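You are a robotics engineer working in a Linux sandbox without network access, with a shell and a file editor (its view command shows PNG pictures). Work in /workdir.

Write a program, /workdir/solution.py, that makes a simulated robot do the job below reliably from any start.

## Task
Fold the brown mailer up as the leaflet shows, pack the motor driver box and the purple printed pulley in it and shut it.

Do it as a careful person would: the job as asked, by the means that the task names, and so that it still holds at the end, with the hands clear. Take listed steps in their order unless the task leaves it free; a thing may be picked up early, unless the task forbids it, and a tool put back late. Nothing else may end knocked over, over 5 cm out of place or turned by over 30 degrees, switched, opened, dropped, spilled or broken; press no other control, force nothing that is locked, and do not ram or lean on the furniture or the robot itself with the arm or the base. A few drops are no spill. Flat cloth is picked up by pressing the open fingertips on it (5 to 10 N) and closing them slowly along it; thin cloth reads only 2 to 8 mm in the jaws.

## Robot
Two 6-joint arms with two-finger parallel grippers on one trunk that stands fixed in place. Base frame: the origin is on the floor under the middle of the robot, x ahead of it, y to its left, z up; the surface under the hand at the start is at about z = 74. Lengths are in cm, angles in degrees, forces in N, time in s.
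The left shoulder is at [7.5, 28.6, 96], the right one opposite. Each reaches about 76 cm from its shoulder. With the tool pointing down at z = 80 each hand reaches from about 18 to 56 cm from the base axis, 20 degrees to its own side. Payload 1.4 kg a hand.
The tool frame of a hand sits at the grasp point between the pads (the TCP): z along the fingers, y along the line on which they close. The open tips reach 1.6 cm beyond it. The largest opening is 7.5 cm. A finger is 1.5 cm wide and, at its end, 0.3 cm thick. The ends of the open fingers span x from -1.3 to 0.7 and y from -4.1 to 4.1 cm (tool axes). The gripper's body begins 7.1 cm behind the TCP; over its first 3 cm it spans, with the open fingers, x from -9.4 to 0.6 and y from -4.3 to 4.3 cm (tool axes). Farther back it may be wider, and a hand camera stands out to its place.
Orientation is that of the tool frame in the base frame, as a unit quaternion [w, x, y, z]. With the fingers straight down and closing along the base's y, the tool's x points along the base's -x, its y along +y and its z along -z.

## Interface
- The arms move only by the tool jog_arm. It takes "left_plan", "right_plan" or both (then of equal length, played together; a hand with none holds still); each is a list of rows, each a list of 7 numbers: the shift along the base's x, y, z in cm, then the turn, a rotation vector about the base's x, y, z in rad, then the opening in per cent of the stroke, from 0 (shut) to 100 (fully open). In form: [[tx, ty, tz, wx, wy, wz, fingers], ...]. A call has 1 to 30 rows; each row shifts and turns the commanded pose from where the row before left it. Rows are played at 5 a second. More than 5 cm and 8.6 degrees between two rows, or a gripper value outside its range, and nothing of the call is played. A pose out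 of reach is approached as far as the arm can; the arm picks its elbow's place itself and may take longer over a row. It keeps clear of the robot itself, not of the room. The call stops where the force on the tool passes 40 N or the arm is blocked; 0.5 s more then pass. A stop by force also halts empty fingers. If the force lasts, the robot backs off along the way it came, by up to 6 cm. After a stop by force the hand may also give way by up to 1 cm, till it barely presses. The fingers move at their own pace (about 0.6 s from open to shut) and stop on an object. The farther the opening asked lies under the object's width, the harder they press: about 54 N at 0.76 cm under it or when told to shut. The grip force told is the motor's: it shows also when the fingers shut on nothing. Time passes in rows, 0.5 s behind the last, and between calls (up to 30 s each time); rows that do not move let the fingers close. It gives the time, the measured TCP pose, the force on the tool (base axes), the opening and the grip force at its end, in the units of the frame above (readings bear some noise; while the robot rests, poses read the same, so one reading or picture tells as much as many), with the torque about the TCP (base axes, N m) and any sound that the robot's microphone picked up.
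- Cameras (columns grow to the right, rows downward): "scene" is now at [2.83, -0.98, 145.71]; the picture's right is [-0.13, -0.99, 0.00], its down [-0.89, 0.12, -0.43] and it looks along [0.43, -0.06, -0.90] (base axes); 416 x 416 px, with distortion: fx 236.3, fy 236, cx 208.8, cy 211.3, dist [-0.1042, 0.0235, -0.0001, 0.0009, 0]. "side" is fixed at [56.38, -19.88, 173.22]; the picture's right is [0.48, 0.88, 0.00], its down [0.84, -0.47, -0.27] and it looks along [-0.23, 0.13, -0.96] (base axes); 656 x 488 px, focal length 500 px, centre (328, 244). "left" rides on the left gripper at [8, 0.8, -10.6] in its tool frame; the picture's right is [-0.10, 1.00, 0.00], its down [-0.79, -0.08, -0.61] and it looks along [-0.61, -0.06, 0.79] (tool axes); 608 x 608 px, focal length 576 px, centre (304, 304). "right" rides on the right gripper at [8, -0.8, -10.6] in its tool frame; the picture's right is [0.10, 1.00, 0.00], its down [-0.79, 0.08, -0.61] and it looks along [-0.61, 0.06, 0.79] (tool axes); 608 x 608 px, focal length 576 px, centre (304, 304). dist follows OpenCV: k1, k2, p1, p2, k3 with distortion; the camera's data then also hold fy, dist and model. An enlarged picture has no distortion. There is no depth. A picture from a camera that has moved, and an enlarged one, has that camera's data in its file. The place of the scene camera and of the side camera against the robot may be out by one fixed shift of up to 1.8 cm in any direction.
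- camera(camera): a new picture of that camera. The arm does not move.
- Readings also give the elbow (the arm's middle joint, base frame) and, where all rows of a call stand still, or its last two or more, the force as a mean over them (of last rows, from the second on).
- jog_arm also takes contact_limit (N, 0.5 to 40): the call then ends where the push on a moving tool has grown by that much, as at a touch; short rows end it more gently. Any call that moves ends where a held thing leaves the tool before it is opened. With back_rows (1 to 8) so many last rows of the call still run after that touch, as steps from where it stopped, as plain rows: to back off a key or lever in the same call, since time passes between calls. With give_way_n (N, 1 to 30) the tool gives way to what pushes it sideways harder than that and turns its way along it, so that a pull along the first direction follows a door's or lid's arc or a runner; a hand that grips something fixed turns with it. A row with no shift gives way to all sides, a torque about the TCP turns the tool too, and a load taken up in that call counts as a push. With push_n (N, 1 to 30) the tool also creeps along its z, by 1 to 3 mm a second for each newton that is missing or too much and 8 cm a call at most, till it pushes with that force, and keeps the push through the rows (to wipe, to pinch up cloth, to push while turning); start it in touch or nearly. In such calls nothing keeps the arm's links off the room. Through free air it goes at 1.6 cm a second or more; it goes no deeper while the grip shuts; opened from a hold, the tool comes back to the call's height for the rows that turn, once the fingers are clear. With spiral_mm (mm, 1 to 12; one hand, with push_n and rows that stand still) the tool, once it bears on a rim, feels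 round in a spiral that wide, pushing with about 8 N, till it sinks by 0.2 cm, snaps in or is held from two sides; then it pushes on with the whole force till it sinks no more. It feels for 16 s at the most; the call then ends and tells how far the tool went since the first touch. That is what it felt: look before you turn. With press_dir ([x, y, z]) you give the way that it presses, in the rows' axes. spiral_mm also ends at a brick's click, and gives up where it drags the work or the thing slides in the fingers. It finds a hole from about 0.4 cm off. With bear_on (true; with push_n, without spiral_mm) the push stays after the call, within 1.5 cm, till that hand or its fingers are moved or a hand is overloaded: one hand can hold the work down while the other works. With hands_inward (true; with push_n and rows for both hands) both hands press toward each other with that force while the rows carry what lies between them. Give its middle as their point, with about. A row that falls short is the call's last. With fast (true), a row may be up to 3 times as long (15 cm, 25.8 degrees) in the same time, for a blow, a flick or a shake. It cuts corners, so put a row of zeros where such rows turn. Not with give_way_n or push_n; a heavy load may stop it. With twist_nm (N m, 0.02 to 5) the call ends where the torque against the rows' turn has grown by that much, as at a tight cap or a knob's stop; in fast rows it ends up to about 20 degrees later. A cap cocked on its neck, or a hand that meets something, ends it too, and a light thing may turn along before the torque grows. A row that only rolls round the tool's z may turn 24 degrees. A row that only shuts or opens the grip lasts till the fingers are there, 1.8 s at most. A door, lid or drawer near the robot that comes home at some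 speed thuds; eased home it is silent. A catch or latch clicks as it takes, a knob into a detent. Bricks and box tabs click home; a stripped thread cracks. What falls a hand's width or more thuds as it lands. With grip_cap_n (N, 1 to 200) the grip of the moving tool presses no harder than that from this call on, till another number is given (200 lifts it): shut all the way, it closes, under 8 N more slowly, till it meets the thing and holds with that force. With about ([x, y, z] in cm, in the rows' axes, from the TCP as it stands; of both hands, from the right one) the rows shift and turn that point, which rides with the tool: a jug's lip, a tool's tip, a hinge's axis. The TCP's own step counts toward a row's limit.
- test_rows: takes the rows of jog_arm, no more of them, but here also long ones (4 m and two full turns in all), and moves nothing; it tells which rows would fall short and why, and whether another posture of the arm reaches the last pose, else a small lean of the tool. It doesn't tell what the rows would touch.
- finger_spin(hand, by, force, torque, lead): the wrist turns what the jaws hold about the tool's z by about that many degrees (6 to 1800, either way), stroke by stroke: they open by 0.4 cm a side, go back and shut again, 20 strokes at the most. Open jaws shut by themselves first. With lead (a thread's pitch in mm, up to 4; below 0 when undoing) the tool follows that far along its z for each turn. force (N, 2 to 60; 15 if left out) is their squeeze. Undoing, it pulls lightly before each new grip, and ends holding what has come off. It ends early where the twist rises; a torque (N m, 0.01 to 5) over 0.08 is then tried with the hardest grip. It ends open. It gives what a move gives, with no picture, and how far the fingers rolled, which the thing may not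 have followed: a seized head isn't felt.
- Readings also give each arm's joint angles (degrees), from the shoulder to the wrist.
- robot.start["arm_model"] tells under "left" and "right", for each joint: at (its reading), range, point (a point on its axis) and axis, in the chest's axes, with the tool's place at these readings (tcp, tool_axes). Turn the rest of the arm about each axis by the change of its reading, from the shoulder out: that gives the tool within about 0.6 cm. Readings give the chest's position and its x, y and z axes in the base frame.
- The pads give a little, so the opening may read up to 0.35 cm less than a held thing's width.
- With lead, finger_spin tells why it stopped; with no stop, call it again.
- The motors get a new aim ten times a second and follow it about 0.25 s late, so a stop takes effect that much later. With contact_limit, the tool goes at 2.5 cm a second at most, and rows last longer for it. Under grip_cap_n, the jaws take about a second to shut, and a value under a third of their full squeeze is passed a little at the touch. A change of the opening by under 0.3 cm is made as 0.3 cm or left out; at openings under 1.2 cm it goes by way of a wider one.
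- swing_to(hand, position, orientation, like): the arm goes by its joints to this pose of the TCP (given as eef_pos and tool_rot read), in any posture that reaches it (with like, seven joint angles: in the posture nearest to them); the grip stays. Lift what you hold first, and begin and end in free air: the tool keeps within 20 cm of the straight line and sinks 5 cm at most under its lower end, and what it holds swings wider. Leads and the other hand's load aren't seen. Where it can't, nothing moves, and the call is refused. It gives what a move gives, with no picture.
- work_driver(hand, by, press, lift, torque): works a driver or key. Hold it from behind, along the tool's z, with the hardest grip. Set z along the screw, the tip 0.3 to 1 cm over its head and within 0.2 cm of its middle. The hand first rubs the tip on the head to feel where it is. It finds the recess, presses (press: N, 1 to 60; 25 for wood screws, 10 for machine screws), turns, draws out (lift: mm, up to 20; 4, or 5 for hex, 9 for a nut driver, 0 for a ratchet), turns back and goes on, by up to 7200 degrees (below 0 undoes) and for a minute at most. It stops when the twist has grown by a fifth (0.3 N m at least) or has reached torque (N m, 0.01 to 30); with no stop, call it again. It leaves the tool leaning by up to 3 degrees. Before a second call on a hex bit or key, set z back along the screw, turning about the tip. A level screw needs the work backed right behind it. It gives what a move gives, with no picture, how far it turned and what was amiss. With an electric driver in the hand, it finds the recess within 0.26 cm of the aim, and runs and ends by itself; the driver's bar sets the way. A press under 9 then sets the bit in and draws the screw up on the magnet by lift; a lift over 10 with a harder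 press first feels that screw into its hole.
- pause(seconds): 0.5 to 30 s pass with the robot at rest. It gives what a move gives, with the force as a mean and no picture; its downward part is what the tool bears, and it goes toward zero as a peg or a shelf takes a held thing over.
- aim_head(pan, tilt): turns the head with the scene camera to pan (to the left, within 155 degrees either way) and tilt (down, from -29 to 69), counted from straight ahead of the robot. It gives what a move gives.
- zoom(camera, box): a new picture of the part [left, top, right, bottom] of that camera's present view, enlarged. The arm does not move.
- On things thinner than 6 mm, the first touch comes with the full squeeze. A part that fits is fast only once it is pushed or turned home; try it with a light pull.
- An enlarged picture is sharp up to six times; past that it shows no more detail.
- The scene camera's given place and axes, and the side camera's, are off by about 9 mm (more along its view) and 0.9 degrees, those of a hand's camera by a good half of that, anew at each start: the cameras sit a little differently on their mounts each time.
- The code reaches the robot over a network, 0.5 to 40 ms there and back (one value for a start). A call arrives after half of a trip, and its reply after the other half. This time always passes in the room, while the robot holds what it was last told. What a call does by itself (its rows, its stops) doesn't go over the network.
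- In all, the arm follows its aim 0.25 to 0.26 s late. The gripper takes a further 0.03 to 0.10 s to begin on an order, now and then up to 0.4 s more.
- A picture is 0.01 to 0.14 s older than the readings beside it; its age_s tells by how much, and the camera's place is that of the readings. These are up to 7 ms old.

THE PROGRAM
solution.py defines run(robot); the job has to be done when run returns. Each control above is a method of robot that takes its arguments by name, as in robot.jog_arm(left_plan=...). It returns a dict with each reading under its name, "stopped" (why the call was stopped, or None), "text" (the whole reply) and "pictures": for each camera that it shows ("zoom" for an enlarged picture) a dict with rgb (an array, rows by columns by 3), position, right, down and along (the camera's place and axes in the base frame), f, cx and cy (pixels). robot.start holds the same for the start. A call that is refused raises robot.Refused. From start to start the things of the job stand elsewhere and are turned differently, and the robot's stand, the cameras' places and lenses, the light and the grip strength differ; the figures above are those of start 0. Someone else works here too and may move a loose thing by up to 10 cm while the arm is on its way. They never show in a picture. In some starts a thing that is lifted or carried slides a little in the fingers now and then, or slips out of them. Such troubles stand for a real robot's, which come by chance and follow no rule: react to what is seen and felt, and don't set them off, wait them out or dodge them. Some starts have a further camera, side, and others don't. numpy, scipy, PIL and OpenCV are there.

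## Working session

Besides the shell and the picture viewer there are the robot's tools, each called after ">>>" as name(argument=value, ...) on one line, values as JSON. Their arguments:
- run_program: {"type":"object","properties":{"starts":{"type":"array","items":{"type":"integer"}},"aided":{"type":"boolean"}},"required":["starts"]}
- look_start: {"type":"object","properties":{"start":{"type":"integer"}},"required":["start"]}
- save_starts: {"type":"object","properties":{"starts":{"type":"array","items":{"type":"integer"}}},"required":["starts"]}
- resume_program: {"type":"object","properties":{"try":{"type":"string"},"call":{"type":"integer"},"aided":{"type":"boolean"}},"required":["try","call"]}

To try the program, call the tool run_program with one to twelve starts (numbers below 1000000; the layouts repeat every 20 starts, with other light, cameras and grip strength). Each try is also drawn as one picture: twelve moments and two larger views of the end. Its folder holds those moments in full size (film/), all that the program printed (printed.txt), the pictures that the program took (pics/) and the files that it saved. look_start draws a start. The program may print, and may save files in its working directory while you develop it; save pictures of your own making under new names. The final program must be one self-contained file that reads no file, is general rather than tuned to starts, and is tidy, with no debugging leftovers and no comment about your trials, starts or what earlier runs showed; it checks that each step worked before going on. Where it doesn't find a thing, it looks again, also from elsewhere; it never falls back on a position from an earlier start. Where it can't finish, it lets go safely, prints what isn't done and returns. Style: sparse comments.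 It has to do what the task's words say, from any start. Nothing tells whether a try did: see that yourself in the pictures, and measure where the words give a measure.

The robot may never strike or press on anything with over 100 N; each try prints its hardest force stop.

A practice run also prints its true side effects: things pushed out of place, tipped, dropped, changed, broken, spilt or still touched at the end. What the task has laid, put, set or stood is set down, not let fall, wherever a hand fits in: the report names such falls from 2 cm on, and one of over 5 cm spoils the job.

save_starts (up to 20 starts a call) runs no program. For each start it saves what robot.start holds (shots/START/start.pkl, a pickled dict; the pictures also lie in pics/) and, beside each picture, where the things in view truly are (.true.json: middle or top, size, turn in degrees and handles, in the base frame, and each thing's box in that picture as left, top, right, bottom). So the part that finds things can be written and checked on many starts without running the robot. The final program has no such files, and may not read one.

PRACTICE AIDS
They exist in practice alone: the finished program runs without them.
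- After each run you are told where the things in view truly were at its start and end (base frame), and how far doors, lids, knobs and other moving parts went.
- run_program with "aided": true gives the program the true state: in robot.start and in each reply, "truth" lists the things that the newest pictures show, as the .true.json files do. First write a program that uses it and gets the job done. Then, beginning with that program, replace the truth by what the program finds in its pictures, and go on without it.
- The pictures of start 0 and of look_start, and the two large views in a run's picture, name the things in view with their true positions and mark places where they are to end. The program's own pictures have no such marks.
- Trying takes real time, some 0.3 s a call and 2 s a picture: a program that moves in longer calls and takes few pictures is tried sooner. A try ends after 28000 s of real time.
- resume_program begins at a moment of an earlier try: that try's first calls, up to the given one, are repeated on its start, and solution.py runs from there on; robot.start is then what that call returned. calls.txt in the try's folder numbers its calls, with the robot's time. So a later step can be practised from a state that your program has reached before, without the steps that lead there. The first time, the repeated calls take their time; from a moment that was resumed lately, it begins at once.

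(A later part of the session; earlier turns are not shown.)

```bash
cd /workdir; wc -l src/*.py dev/*.py; ls runs | tail -12
```

```text
   114 src/card.py
   271 src/core.py
   129 src/eyes.py
   211 src/fold.py
   160 src/job.py
   164 src/lid.py
   112 src/pack.py
   165 src/sides.py
    47 src/things.py
   184 src/view.py
   141 dev/base.py
    22 dev/bench.py
    25 dev/cal1.py
    32 dev/cal2.py
    41 dev/cal3.py
    13 dev/draw.py
    49 dev/dry.py
    19 dev/dry_all.py
    11 dev/dry_fold.py
    24 dev/dry_lid.py
     7 dev/ed.py
    24 dev/exp.py
    56 dev/exp_a.py
    46 dev/exp_b.py
   151 dev/exp_c.py
    23 dev/exp_cal.py
    21 dev/exp_g.py
    98 dev/exp_old.py
    30 dev/fric.py
    79 dev/geo.py
    18 dev/guard_exp.py
    21 dev/guardfit.py
    29 dev/guardfit2.py
    98 dev/harness.py
    28 dev/lk.py
    26 dev/lk2.py
     6 dev/lk3.py
    15 dev/lk4.py
    42 dev/ortho.py
    13 dev/sheet.py
    12 dev/show.py
    15 dev/sum.py
    13 dev/th1.py
    27 dev/tips.py
    55 dev/tools.py
  2887 total
076_start3
076_start5
077_start3
078_start12
078_start14
078_start18
078_start3
079_start14
080_start12
080_start14
080_start18
080_start3
```

```bash
cd /workdir; cat src/core.py
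```

```text
import copy
import re
from collections import namedtuple

import cv2
import numpy as np
from scipy.optimize import least_squares
from scipy.spatial.transform import Rotation

LEFT, RIGHT = 1, -1
NAME = {LEFT: "left", RIGHT: "right"}
X, Y, Z = np.eye(3)
MIRROR = np.diag([1.0, -1.0, 1.0])
OPEN = 7.5
TABLE = 74.0
STIFFNESS = np.array([80.0, 75, 80, 15, 11, 11])

Pose = namedtuple("Pose", "p R gap")


class Failed(Exception):
    pass


def vec(*a):
    return np.array(a, float)


def rot(axis, degrees):
    return cv2.Rodrigues(axis * np.radians(degrees))[0]


def turn_between(a, b):
    return Rotation.from_matrix(b @ a.T).as_rotvec()


def cos(degrees):
    return np.cos(np.radians(degrees))


def sin(degrees):
    return np.sin(np.radians(degrees))


def tool(heading=0, tilt=0, pitch=0):
    """Fingers down, their slanted side toward `heading`; the wrist leans to the +y finger (tilt) and to the camera (pitch)."""
    return rot(Z, heading) @ rot(X, -tilt) @ rot(Y, -pitch) @ np.diag([-1.0, 1.0, -1.0])


def blend(a, b, t):
    R = Rotation.from_rotvec(turn_between(a.R, b.R) * t).as_matrix() @ a.R
    return Pose(a.p + (b.p - a.p) * t, R, a.gap + (b.gap - a.gap) * t)


def shifted(pose, by):
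    return pose._replace(p=pose.p + by)


def carried(pose, frame):
    return Pose(frame.p + frame.R @ pose.p, frame.R @ pose.R, pose.gap)


def relative(pose, frame):
    return Pose(frame.R.T @ (pose.p - frame.p), frame.R.T @ pose.R, pose.gap)


def mirrored(pose):
    return Pose(MIRROR @ pose.p, MIRROR @ pose.R @ MIRROR, pose.gap)


def joints(side, pose):
    """The joint angles that reach a pose (as the right arm's), and how far it lies beyond the arm's length."""
    p, R, _ = mirrored(pose) if side == LEFT else pose
    w = p - R @ vec(4.42, 0, 16.63) - vec(6, -30, 96)
    q1 = np.degrees(np.arctan2(w[1], w[0]))
    R1 = rot(Z, q1)
    z = R1.T @ R[:, 2]
    b = np.degrees(np.arctan2(z[0], z[2])) % 360
    q5 = 90 - np.degrees(np.arcsin(z[1]))
    w = R1.T @ w - vec(2 + 7.4 * sin(b), 0, 7.4 * cos(b))
    upper, fore = 26.4, np.hypot(24.5, 6)
    c = (w @ w - upper ** 2 - fore ** 2) / (2 * upper * fore)
    e = np.arccos(np.clip(c, -1, 1))
    q2 = np.degrees(np.arctan2(w[0], w[2]) - np.arctan2(fore * np.sin(e), upper + fore * np.cos(e)))
    q3 = np.degrees(e + np.arctan2(6, 24.5))
    M = (R1 @ rot(Y, b) @ rot(X, q5 - 90)).T @ R
    return vec(q1, q2, q3, b - q2 - q3, q5, np.degrees(np.arctan2(M[1, 0], M[0, 0]))), max(abs(c) - 1, 0)


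def joint_room(side, pose):
    """Degrees left to the nearest joint limit at this pose; negative where it is out of reach."""
    q, beyond = joints(side, pose)
    return min((q - vec(-148, -88, 14, -88, 2, -118)).min(), (vec(173, 118, 175, 88, 178, 118) - q).min()) - 100 * beyond


def stand_room(side, pose):
    """Centimetres left between the hand and the robot's stand."""
    balls = np.array([(9, 0.8 * side, -11.4, 3.2), (0, pose.gap / 2, 1.6, 2.5), (0, -pose.gap / 2, 1.6, 2.5), (-4.4, 0, -16.6, 4)]
                     + [(x, y, z, 5.7) for x in (-6.5, -2.1) for y in (-2.8, 2.8) for z in (-7.1, -10)])
    off = (balls[:, :3] @ pose.R.T + pose.p)[:, ::2] - (14.9, 84.8)
    return (np.linalg.norm(np.maximum(off, 0), axis=1) + np.minimum(off.max(1), 0) - balls[:, 3]).min()


def chain(q):
    """The right arm at these angles: the tool's pose, and each joint's place and axis."""
    R, p, places, axes = np.eye(3), vec(6, -30, 96), [], []
    for angle, axis, link in zip(q - vec(0, 0, 0, 0, 90, 0), (Z, Y, Y, Y, X, Z),
                                 ((2, 0, 0), (0, 0, 26.4), (-6, 0, 24.5), (0, 0, 7.4), (0, 0, 0), (4.42, 0, 16.63))):
        places.append(p)
        axes.append(R @ axis)
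        R = R @ rot(axis, angle)
        p = p + R @ vec(*link)
    return Pose(p, R, 0.0), np.array(places), np.array(axes)


def arm_shapes(side, pose):
    """An arm at this pose of its tool, as rounded convex parts: (corners, radius)."""
    at, axes = (a @ (MIRROR if side == LEFT else np.eye(3)) for a in chain(joints(side, pose)[0])[1:])
    half = pose.gap / 2
    hand = [([(x, s * (half + y), z) for z, back, thick in ((1.6, -0.6, 0.3), (-7.1, -8.4, 2.1)) for x in (back, 0.65) for y in (0, thick)], 0.1)
            for s in NAME]
    hand += [([(x, y, z) for x in (-8.9, 0.1) for y in (-4.2, 4.2) for z in (-7.6, -10)], 0.7), ([(-4.4, 0, -10), (-4.4, 0, -17)], 3.8),
             ([(9, 0.8 * side, -11.4)], 2.2), ([(9, 0.8 * side, -13), (-1, 0, -13)], 1.2)]
    return ([(np.array(corners) @ pose.R.T + pose.p, radius) for corners, radius in hand]
            + [(at[i:i + 2], radius) for i, radius in ((1, 4.5), (2, 4.5), (3, 3.8))] + [(at[4] - np.outer((0, 6), axes[4]), 3.8)])


def weight_torques(q):
    hand, at, axes = chain(q)
    masses = vec(0, 1.3, 1.0, 0.45, 0.4, 0.7)
    centres = np.array([at[0], *(at[1:4] + at[2:5]) / 2, at[4] + hand.R @ vec(0, 0, 4), at[4] + hand.R @ vec(3, 0, 9)])
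    return vec(*(np.cross(centres[j:] - at[j], -0.0981 * masses[j:, None] * Z).sum(0) @ axes[j] for j in range(6)))


def pushing(side, pose, force):
    """The aim at which the soft joints make the fingertips, standing at `pose`, push with this force."""
    hand, at, axes = chain(q := joints(side, pose)[0])
    force = MIRROR @ force if side == LEFT else force
    torques = np.einsum("ij,ij->i", np.cross(hand.p + 1.6 * hand.R[:, 2] - at, force), axes) / 100
    bent = chain(q + np.degrees(torques / STIFFNESS))[0]
    if side == LEFT:
        hand, bent = mirrored(hand), mirrored(bent)
    return Pose(pose.p + bent.p - hand.p, bent.R @ hand.R.T @ pose.R, pose.gap)


class ArmError:
    """How a hand's true pose differs from its reading: the joints' offsets, their sag, and the world frame's own error."""

    def __init__(self, side, offsets=np.zeros(6), sag=np.zeros(6), frame=np.zeros(4)):
        self.side, self.offsets, self.sag, self.frame = side, offsets, sag, frame

    def true(self, reading, q=None, torques=None):
        q = joints(self.side, reading)[0] if q is None else q
        torques = weight_torques(q) if torques is None else torques
        plain, bent = chain(q)[0], chain(q + self.offsets + self.sag * torques)[0]
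        if self.side == LEFT:
            plain, bent = mirrored(plain), mirrored(bent)
        G = rot(Z, self.frame[3])
        p = G @ (reading.p + bent.p - plain.p - 35 * X) + 35 * X + self.frame[:3]
        return Pose(p, G @ bent.R @ plain.R.T @ reading.R, reading.gap)

    def reading(self, pose):
        guess = pose
        for _ in range(3):
            got = self.true(guess)
            guess = Pose(guess.p + pose.p - got.p, pose.R @ got.R.T @ guess.R, pose.gap)
        return guess


class Place:
    """A frame on the table: u ahead, v to the left. Poses are written for the left hand and mirrored for the right."""

    def __init__(self, x, y, yaw):
        self.origin, self.yaw, self.R = vec(x, y, TABLE), yaw, rot(Z, yaw)

    def point(self, u, v, z=0.0):
        return self.origin + self.R @ vec(u, v, z)

    def local(self, p):
        return self.R.T @ (p - self.origin)

    def pose(self, side, at, R, gap=0.0, ref=(0, 0, 1.6), force=None):
        """The pose that puts the tool's point `ref` at `at`, pushing with `force`."""
        pose = Pose(vec(*at) - R @ vec(*ref), R, gap)
        p, R, _ = mirrored(pose) if side == RIGHT else pose
        pose = Pose(self.origin + self.R @ p, self.R @ R, gap)
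        return pose if force is None else pushing(side, pose, self.R @ (vec(*force) * vec(1, side, 1)))


class Arms:
    """Moves the hands in true poses; `sent` is the same aim as the motors count it."""

    def __init__(self, robot):
        self.robot, self.now, self.clicks = robot, robot.start, 0
        self.sent = {side: self.reading(side) for side in NAME}
        self.set_errors({side: ArmError(side) for side in NAME})

    def set_errors(self, errors):
        self.error = errors
        self.aim = {side: errors[side].true(self.sent[side]) for side in NAME}

    def reading(self, side):
        w, x, y, z = self.now[NAME[side] + "_tool_rot"]
        R = Rotation.from_quat([x, y, z, w]).as_matrix()
        return Pose(vec(*self.now[NAME[side] + "_eef_pos"]), R, self.now[NAME[side] + "_width"])

    def read(self, side):
        return self.error[side].true(self.reading(side))

    def lag(self, side):
        return self.read(side).p - self.aim[side].p

    def move(self, goals, step=4.0, turn=7.5, rest=0, through=8, **options):
        """Takes each hand through its poses, also `through` so many snaps out of its grip; False if it stopped or fell short."""
        goals = {side: [g] if isinstance(g, Pose) else list(g) for side, g in goals.items()}
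        paths = {side: [self.aim[side]] for side in goals}
        for k in range(max(map(len, goals.values()))):
            legs = {side: (paths[side][-1], g[min(k, len(g) - 1)]) for side, g in goals.items()}
            need = max(max(np.linalg.norm(b.p - a.p) / step, np.degrees(np.linalg.norm(turn_between(a.R, b.R))) / turn)
                       for a, b in legs.values())
            n = max(1, int(np.ceil(need - 1e-6)))
            for side, (a, b) in legs.items():
                paths[side] += [blend(a, b, i / n) for i in range(1, n + 1)]
        paths = {side: path[1:] + [path[-1]] * rest for side, path in paths.items()}
        for i in range(0, len(next(iter(paths.values()))), 30):
            before = dict(self.aim)
            if not self.play({side: path[i:i + 30] for side, path in paths.items()}, options):
                snapped = re.search(r"row (\d+).*held thing left", self.now["stopped"] or "")
                if not snapped or not through:
                    return False
                remaining = {**before, **{side: path[i + int(snapped[1]) - 1:] for side, path in paths.items()}}
                return self.move(remaining, through=through - 1, **options)
        return True

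    def play(self, paths, options):
        sent = {side: [self.sent[side]] + [self.error[side].reading(p) for p in path] for side, path in paths.items()}
        plans = {NAME[side] + "_plan": [[*map(float, b.p - a.p), *map(float, turn_between(a.R, b.R)),
                                         float(np.clip(100 * b.gap / OPEN, 0, 100))] for a, b in zip(path, path[1:])]
                 for side, path in sent.items()}
        self.now = self.robot.jog_arm(**plans, **options)
        self.clicks += "".join(re.findall("heard:.*", self.now["text"])).count("click")
        done = not self.now["stopped"] and "out of reach" not in self.now["text"]
        for side, path in paths.items():
            self.aim[side], self.sent[side] = path[-1], sent[side][-1]
        if not done:
            self.start_afresh(*(NAME if self.now["stopped"] else paths))
        return done

    def start_afresh(self, *sides):
        """After a stop the motors aim at where the hands are."""
        for side in sides:
            self.sent[side] = self.reading(side)._replace(gap=self.sent[side].gap)
            self.aim[side] = self.error[side].true(self.sent[side])

    def swing(self, side, pose):
        """Goes to a pose by the joints, into the posture that the arm had at the start."""
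        p, R, _ = self.error[side].reading(pose)
        self.now = self.robot.swing_to(hand=NAME[side], position=p.tolist(), orientation=np.roll(Rotation.from_matrix(R).as_quat(), 1).tolist(),
                                       like=list(self.robot.start[NAME[side] + "_joint angles"]))
        self.start_afresh(*NAME)

    def grip(self, side, gap, rest=2, **options):
        return self.move({side: self.aim[side]._replace(gap=gap)}, rest=rest, **options)

    def travel(self, goals, height=12.0):
        """Up, across and down to each pose."""
        paths = {}
        for side, goal in goals.items():
            z, here = max(TABLE + height, goal.p[2]), self.aim[side]
            paths[side] = [here._replace(p=vec(*here.p[:2], max(here.p[2], z))), goal._replace(p=vec(*goal.p[:2], z)), goal]
        return self.move(paths, step=4.4)
```

```bash
cd /workdir; cat src/job.py; cat dev/exp.py; cat dev/harness.py
```

```text
from things import *

FLOOR = Place(0, 0, 0)
TIP = (0, 0, 1.6)
SURVEY = [((-2, 14, 16), (0, 0, -15)), ((-2, 14, 8), (0, 15, -10)), ((-2, 16, 5), (0, 45, 0)), ((0, 12, 12), (-45, 0, 0)),
          ((0, 8, 10), (-90, 0, 10)), ((0, 8, 6), (-90, 0, 30)), ((-5, 4, 8), (-90, -20, 0)), ((0, 0, 14), (-120, 0, -10)),
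          ((0, -4, 12), (-90, 0, 10)), ((6, 10, 12), (-30, 20, 10)), ((10, 10, 6), (0, 20, 20)), ((3, 16, 11), (-50, 30, -5))]


class Job:
    def __init__(self, robot):
        self.robot = robot
        self.arms = Arms(robot)
        self.eyes = Eyes(robot, self.arms)
        self.card = self.backdrop = self.lane = self.lead = self.holder = self.load = None

    def at(self, side, at, angles, gap=0.0, ref=TIP, force=None):
        return self.card.place.pose(side, at, tool(*angles), gap, ref, force)

    def tip(self, side, ref=TIP):
        """Where a point of the hand is, in the mailer's frame and as for the left hand."""
        pose, mirror = self.arms.read(side), vec(1, side, 1)
        return self.card.place.local(pose.p + pose.R @ (vec(*ref) * mirror)) * mirror

    def both(self, goals, step=1.5, turn=6.0, **options):
        if not self.arms.move(goals, step, turn, **options):
            raise Failed("an arm was stopped: " + (self.arms.now["stopped"] or "out of reach"))

    def go(self, side, *poses, **options):
        self.both({side: poses}, **options)

    def travel(self, side, pose, height=12.0):
        if not self.arms.travel({side: pose}, height):
            raise Failed("an arm was stopped on its way")

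    def park(self, *sides):
        goals = {side: FLOOR.pose(side, (27, 40, 18), tool(), OPEN) for side in sides or NAME}
        if not self.arms.travel(goals, 14):
            for side, goal in goals.items():
                if not self.arms.move({side: goal}):
                    self.arms.swing(side, goal)

    def pinches_card(self, side):
        return 0.1 < self.arms.read(side).gap < 1

    def picture(self, point, half):
        view = self.eyes.scene(point, half)
        view.discount({side: self.arms.read(side) for side in NAME}, self.backdrop)
        return view

    def look(self, *worked):
        """Finds the mailer anew and measures the `worked` creases, each given with the angle expected; gives these angles."""
        expected = self.card.bent(*worked)
        loose = dict.fromkeys(("back", "lid") if expected.angles["back"] else (), 3)
        spreads = {**loose, **{crease: 5 for crease, _ in worked}}
        for half in (26, 38, 48):
            view = self.picture(expected.place.point(3, 0, 3), half)
            card = expected if half == 26 else locate(view, expected, half - 24, range(-45, 46, 3))[0]
            card = follow(view, card, loose)[0]
            for crease, angle in worked:
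                card = card.bent((crease, gauge(view, card.bent((crease, angle)), crease)))
            card, quality = follow(view, card, spreads)
            if quality > 0.62:
                self.card, self.quality = card, quality
                return [card.angles[crease] for crease, _ in worked]
        raise Failed("the mailer is not to be seen as it should stand")

    def stayed(self):
        """Looks whether the mailer still is where it was last seen."""
        before = self.card.place
        self.look()
        return np.linalg.norm(self.card.place.origin - before.origin) < 2.5 and abs(self.card.place.yaw - before.yaw) < 8

    def approach(self, side, pose, height=12.0):
        """Travels to the pose on the mailer that `pose` gives, and again if the mailer has moved meanwhile."""
        for _ in range(3):
            self.travel(side, pose(), height)
            if self.stayed():
                return
        raise Failed("the mailer keeps moving")

    def find(self, kind):
        near = vec(42, 14 * kind.side, TABLE)
        for side in (None, *NAME):
            place = spot(self.picture(near, 48), kind, near, 45)
            if place:
                return spot(self.picture(place.origin, 11), kind, place.origin, 4) or place
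            if side:
                self.travel(side, FLOOR.pose(side, (32, 28, 21), tool(), OPEN), 18)
                place = spot(self.eyes.hand(side), kind, near, 45)
                self.park(side)
                if place:
                    return place
        raise Failed(f"the {kind.name} was not found")

    def choose_lane(self):
        """The mailer is folded midway between the two things; the hand on that side leads."""
        self.look()
        self.backdrop = self.picture(vec(46, 0, TABLE), 45).without(self.card)
        self.lane = np.clip(np.mean([self.find(kind).origin[1] for kind in (DRIVER, PULLEY)]), -8, 8)
        self.lead = LEFT if self.lane > 0 else RIGHT

    def find_blank(self):
        for pan, tilt in ((0, 62), (20, 55), (-20, 55)):
            self.eyes.turn_head(pan, tilt)
            card, match = locate(self.eyes.scene(vec(42, pan / 2, TABLE), 48), Card(38, 0, 0), 35, range(-180, 180, 3))
            view = self.eyes.scene(card.place.point(7, 0), 27)
            x, _ = fit(lambda x: [(view, card.changed(x))], np.zeros(3), (1, 1, 3), (2.0, 1.2, 0.8))
            card = card.changed(x)
            views = [self.eyes.scene(card.place.point(*uv), 15) for uv in ((0, 11), (0, -11), (16, 0))]
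            error, quality = fit(lambda x: [(v.moved(x[:3], x[3:]), card) for v in views], np.zeros(6),
                                 [1.5] * 3 + [0.02] * 3, (1.0, 0.6, 0.4, 0.25, 0.2))
            note("blank", card.place.origin, card.place.yaw, match, quality, error[:3], np.degrees(error[3:]))
            if match > 0.5 and quality > 0.6:
                self.eyes.head_error, self.card = error, card
                return
        raise Failed("the flat mailer was not found")

    def sight_hand(self, side):
        """Looks at the blank with one hand's camera from many postures."""
        shots, (x, y, _) = [], self.card.place.origin
        place = Place(min(x, 34), y, np.clip(self.card.place.yaw, -15, 15))
        self.eyes.mounts.pop(side, None)
        for at, angles in SURVEY:
            pose = place.pose(side, at, tool(*angles), OPEN)
            if joint_room(side, pose) > 5:
                (self.arms.move if shots else self.arms.travel)({side: pose})
                shots.append((self.arms.reading(side), self.eyes.hand(side)))
        self.park(side)
        reading, view = shots[0]
        mount = self.eyes.mounts[side] = camera_mount(side, view, reading, np.max([v.light for _, v in shots], 0))
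        fitted = [(reading, *aligned(view, self.card)) for reading, view in shots]
        note("mount", mount[0], vec(*[q for *_, q in fitted]))
        return [Sighting(side, reading, view, self.card, mount) for reading, view, quality in fitted if quality > 0.5]

    def calibrate(self):
        self.park()
        for _ in range(3):
            self.find_blank()
            sightings = self.sight_hand(LEFT) + self.sight_hand(RIGHT)
            arms, misses = fit_arms(sightings)
            note("misses", misses, arms[LEFT][0].frame, "sag", arms[LEFT][0].sag, arms[RIGHT][0].sag)
            if all(sum(s.side == side and miss < 0.5 for s, miss in zip(sightings, misses)) >= 5 for side in NAME):
                return self.adopt(arms)
        raise Failed("the hands' cameras don't agree with the arms")

    def adopt(self, arms):
        """Takes over the arms' errors, and moves the head's picture of the world onto the arms' frame."""
        frame, eyes = arms[LEFT][0].frame, self.eyes
        back, head = rot(Z, -frame[3]), vec(*eyes.head["position"])

        def moved(p):
            return back @ (p - 35 * X - vec(*frame[:2], 0)) + 35 * X

        self.card = Card(*moved(self.card.place.origin)[:2], self.card.place.yaw - frame[3])
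        eyes.head_error = np.r_[moved(head + eyes.head_error[:3]) - head,
                                turn_between(np.eye(3), back @ cv2.Rodrigues(eyes.head_error[3:])[0])]
        self.arms.set_errors({side: ArmError(side, e.offsets, e.sag, frame * vec(0, 0, 1, 0)) for side, (e, _) in arms.items()})
        for side, (_, turn) in arms.items():
            eyes.mounts[side] = (eyes.mounts[side][0], eyes.mounts[side][1] @ cv2.Rodrigues(turn)[0].T)
from tools import *
import pack, lid
class Everything:
    def __contains__(s,n): return True
class Job(Dev,lid.Closing):
    LOUD=Everything(); PICS=()
    def ears1(s): s.fold_ears(s.lead)
    def nudge1(s): s.nudge_back(s.lead)
    def raise1(s): s.raise_side(s.lead)
    def lock1(s): s.lock_side(s.lead)
    def ears2(s):
        s.fold_ears(-s.lead)
        if s.card.angles['back']<84: s.nudge_back(-s.lead)
    def raise2(s): s.raise_side(-s.lead)
    def lock2(s): s.lock_side(-s.lead)
    def pack1(s): s.let_go_of_box(); s.pack(pack.DRIVER)
    def pack2(s): s.pack(pack.PULLEY)
    def wing1(s): s.bend_wing(-s.lead)
    def wing2(s): s.bend_wing(s.lead)
    def stop(s): s.back_stop(s.lead)
    def tuck(s): s.bend_tuck(-s.lead)
    def close(s): s.shut(-s.lead)
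    def home(s): s.leave_back(s.lead); s.park(); log('SHUT',s.is_shut())
STAGES=['calibrate','choose_lane','square_up','take_wing','slide_to_work','raise_back','raise_front','set_box','ears1','nudge1','raise1','lock1','change_hands','ears2','raise2','lock2','pack1','pack2','wing1','wing2','stop','tuck','close','home']
import os, sys, glob, pickle, time, traceback
sys.path[:0]=['/workdir/src']
from core import *
np.set_printoptions(precision=2, suppress=True, linewidth=220)
LOG=[None]
def log(*a):
    if LOG[0] is None: LOG[0]=open('log.txt','a')
    print(*a,file=LOG[0],flush=True)
import builtins; builtins.note=log
class Spy:
    """wraps the robot: counts calls, keeps truth, logs odd replies"""
    def __init__(s,robot): s.robot=robot; s.start=robot.start; s.Refused=robot.Refused; s.n=0; s.T={}; s.last=robot.start; s.pic0=robot.start.get('pictures'); s.note(robot.start)
    def note(s,r):
        for t in r.get('truth') or []: s.T[t['name'].replace('brown mailer ','')]=dict(t,t=s.n)
    def __getattr__(s,name):
        f=getattr(s.robot,name)
        def call(**kw):
            r=f(**kw); s.n+=1; s.note(r)
            if name=='camera' and kw['camera']=='scene': s.pic0={**s.pic0,'scene':r['pictures']['scene']}
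            if name=='jog_arm':
                with open('jog.pkl','ab') as f_: pickle.dump((s.n,kw,{k:v for k,v in r.items() if k not in('pictures','truth')}),f_)
            if name not in('zoom','camera','test_rows'):
                s.last=r
                extra=[l for l in r['text'].split('\n') if l and not l.startswith(('clock','left_','right_','chest','head','left joints','right joints')) and 'stops so far' not in l]
                if extra or r['stopped']: log('   !!',s.n,str(extra or r['stopped'])[:130].replace('hand out of reach, approached as far as the arm can','OOR'))
            return r
        return call
SPY=[None]
def short(n): return n.replace('left ','L').replace('right ','R').replace('wall','').replace('front ear','fe').replace('back ear','be').replace('lid wing','wing').replace('flap','').replace(' ','')
SEEN={}
def truth(tag='',more='',full=False):
    s=SPY[0]; t=s.T.get('brown mailer')
    if not t: log(s.n,tag,more); return
    c=t['centre']; m=f"M{c[0]},{c[1]},{t['yaw']+90:.0f}"+(f" z{c[2]-74.15:.1f} t{t['tilt']}" if t['tilt']>1 or c[2]>74.35 else '')
    now={short(n):(t['now'],'' if t['t']==s.n else '?') for n,t in sorted(s.T.items()) if 'now' in t}
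    out=[f'{k}={a:.0f}{q}' for k,(a,q) in now.items() if (abs(a)>=1.5 if full else abs(a-SEEN.get(k,0))>=2)]
    SEEN.update({k:a for k,(a,q) in now.items() if full or abs(a-SEEN.get(k,0))>=2})
    log(f"{s.n} {tag}:",*([m] if full or m!=SEEN.get('M') else []),*out,more); SEEN['M']=m
def true_place():
    t=SPY[0].T['brown mailer']; return Place(t['centre'][0],t['centre'][1],t['yaw']+90)
def state(arms,side,box=None,ref=(0,0,1.6)):
    r=arms.read(side); p=r.p+r.R@vec(ref[0],ref[1]*side,ref[2]); R=box.R.T if box else np.eye(3)
    log(f"      {NAME[side][0]} tip{box.local(p) if box else p} e{R@arms.lag(side)} r{np.degrees(turn_between(arms.aim[side].R,r.R)).round(0)} F{(R@vec(*arms.now[NAME[side]+'_force'])).round(0)} w{r.gap} room{joint_room(side,r):.0f}")
def project(pic,P):
    d=np.atleast_2d(P)-pic['position']
    z=d@pic['along']; x=d@pic['right']/z; y=d@pic['down']/z
    if pic.get('dist') is not None:
        k1,k2,p1,p2,k3=pic['dist']; r2=x*x+y*y; g=1+k1*r2+k2*r2**2+k3*r2**3
        x,y=x*g+2*p1*x*y+p2*(r2+2*x*x),y*g+p1*(r2+2*y*y)+2*p2*x*y
    return np.c_[pic['cx']+pic['f']*x,pic['cy']+pic.get('fy',pic['f'])*y]
def save(name,pic):
    os.makedirs('s',exist_ok=True); cv2.imwrite(f's/{SPY[0].n:03d}_{name}.png',np.ascontiguousarray(pic['rgb'][:,:,::-1]))
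def snap(name,P,half=18,cams=('scene',)):
    s=SPY[0]
    for cam in cams:
        if cam not in('left','right') and cam not in s.pic0: continue
        if cam in('left','right'): save(name+cam[0],s.camera(camera=cam)['pictures'][cam]); continue
        pic=s.pic0[cam]; c=project(pic,P)[0]; r=half*pic['f']/((P-pic['position'])@pic['along'])
        H,W=pic['rgb'].shape[:2]
        save(name+cam[1],s.zoom(camera=cam,box=[int(b) for b in(max(0,c[0]-r),max(0,c[1]-r),min(W,c[0]+r),min(H,c[1]+r))])['pictures']['zoom'])
def key(r): return '_'.join(f'{x:.1f}' for x in [r['clock'],*r['left_eef_pos'],*r['right_eef_pos']])
def drive(robot,Job,stages,until=None):
    try: drive_(robot,Job,stages,until)
    finally: pass
def drive_(robot,Job,stages,until=None):
    spy=SPY[0]=Spy(robot); done=[]
    job=Job(spy); pickle.dump({k:v for k,v in robot.start.items() if k not in('pictures','truth')},open('jog.pkl','wb'))
    if robot.start['clock']>1:
        f='/workdir/dev/ck/'+key(robot.start)+'.pkl'
        if not os.path.exists(f):
            r=robot.start; d=lambda g:np.abs(np.array(list(map(float,os.path.basename(g)[:-4].split('_'))))-np.array(list(map(float,key(r).split('_'))))).max()
            f=min(glob.glob('/workdir/dev/ck/*.pkl'),key=d); log('nearest checkpoint',d(f))
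        D=pickle.load(open(f,'rb')); done=D['done']; spy.n=D['n']; spy.pic0=D['pic0']; spy.T={**D['T'],**spy.T}
        for t in spy.T.values():
            if t['t']==0: t['t']=spy.n
        vars(job.arms).update(D['aim'])
        for k,v in D['job'].items():
            if k=='eyes': vars(job.eyes).update(v)
            else: setattr(job,k,v)
        if not hasattr(job,'link'): job.link=(true_place(),job.card.place)
        log('resumed after',done[-1],spy.n)
    for st in stages:
        name=st if isinstance(st,str) else st[0]+str(st[1])
        if name in done: continue
        t0=time.time()
        try:
            getattr(job,st)() if isinstance(st,str) else getattr(job,st[0])(*st[1:])
        except Exception:
            log('FAIL',*[f'{f.name}{f.lineno}' for f in traceback.extract_tb(sys.exc_info()[2])[1:] if f.name not in('both','go')],repr(sys.exc_info()[1])[:150]); truth('error'); return
        done=done+[name]
        if name=='calibrate': job.link=(true_place(),job.card.place)
        job.arms.now=spy.pause(seconds=0.5)
        truth('='+name,full=True)
        J={k:v for k,v in vars(job).items() if k not in('robot','arms','eyes')}
        if hasattr(job,'eyes'): J['eyes']={k:v for k,v in vars(job.eyes).items() if k not in('robot','arms')}
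        pickle.dump(dict(done=done,n=spy.n,aim={k:v for k,v in vars(job.arms).items() if k not in('robot','now')},job=J,pic0=spy.pic0,T=spy.T),open('/workdir/dev/ck/'+key(spy.last)+'.pkl','wb'))
        log(f'CK {name} call {spy.n} clock {spy.last["clock"]:.0f} real {time.time()-t0:.0f}')
        if name==until: break
```

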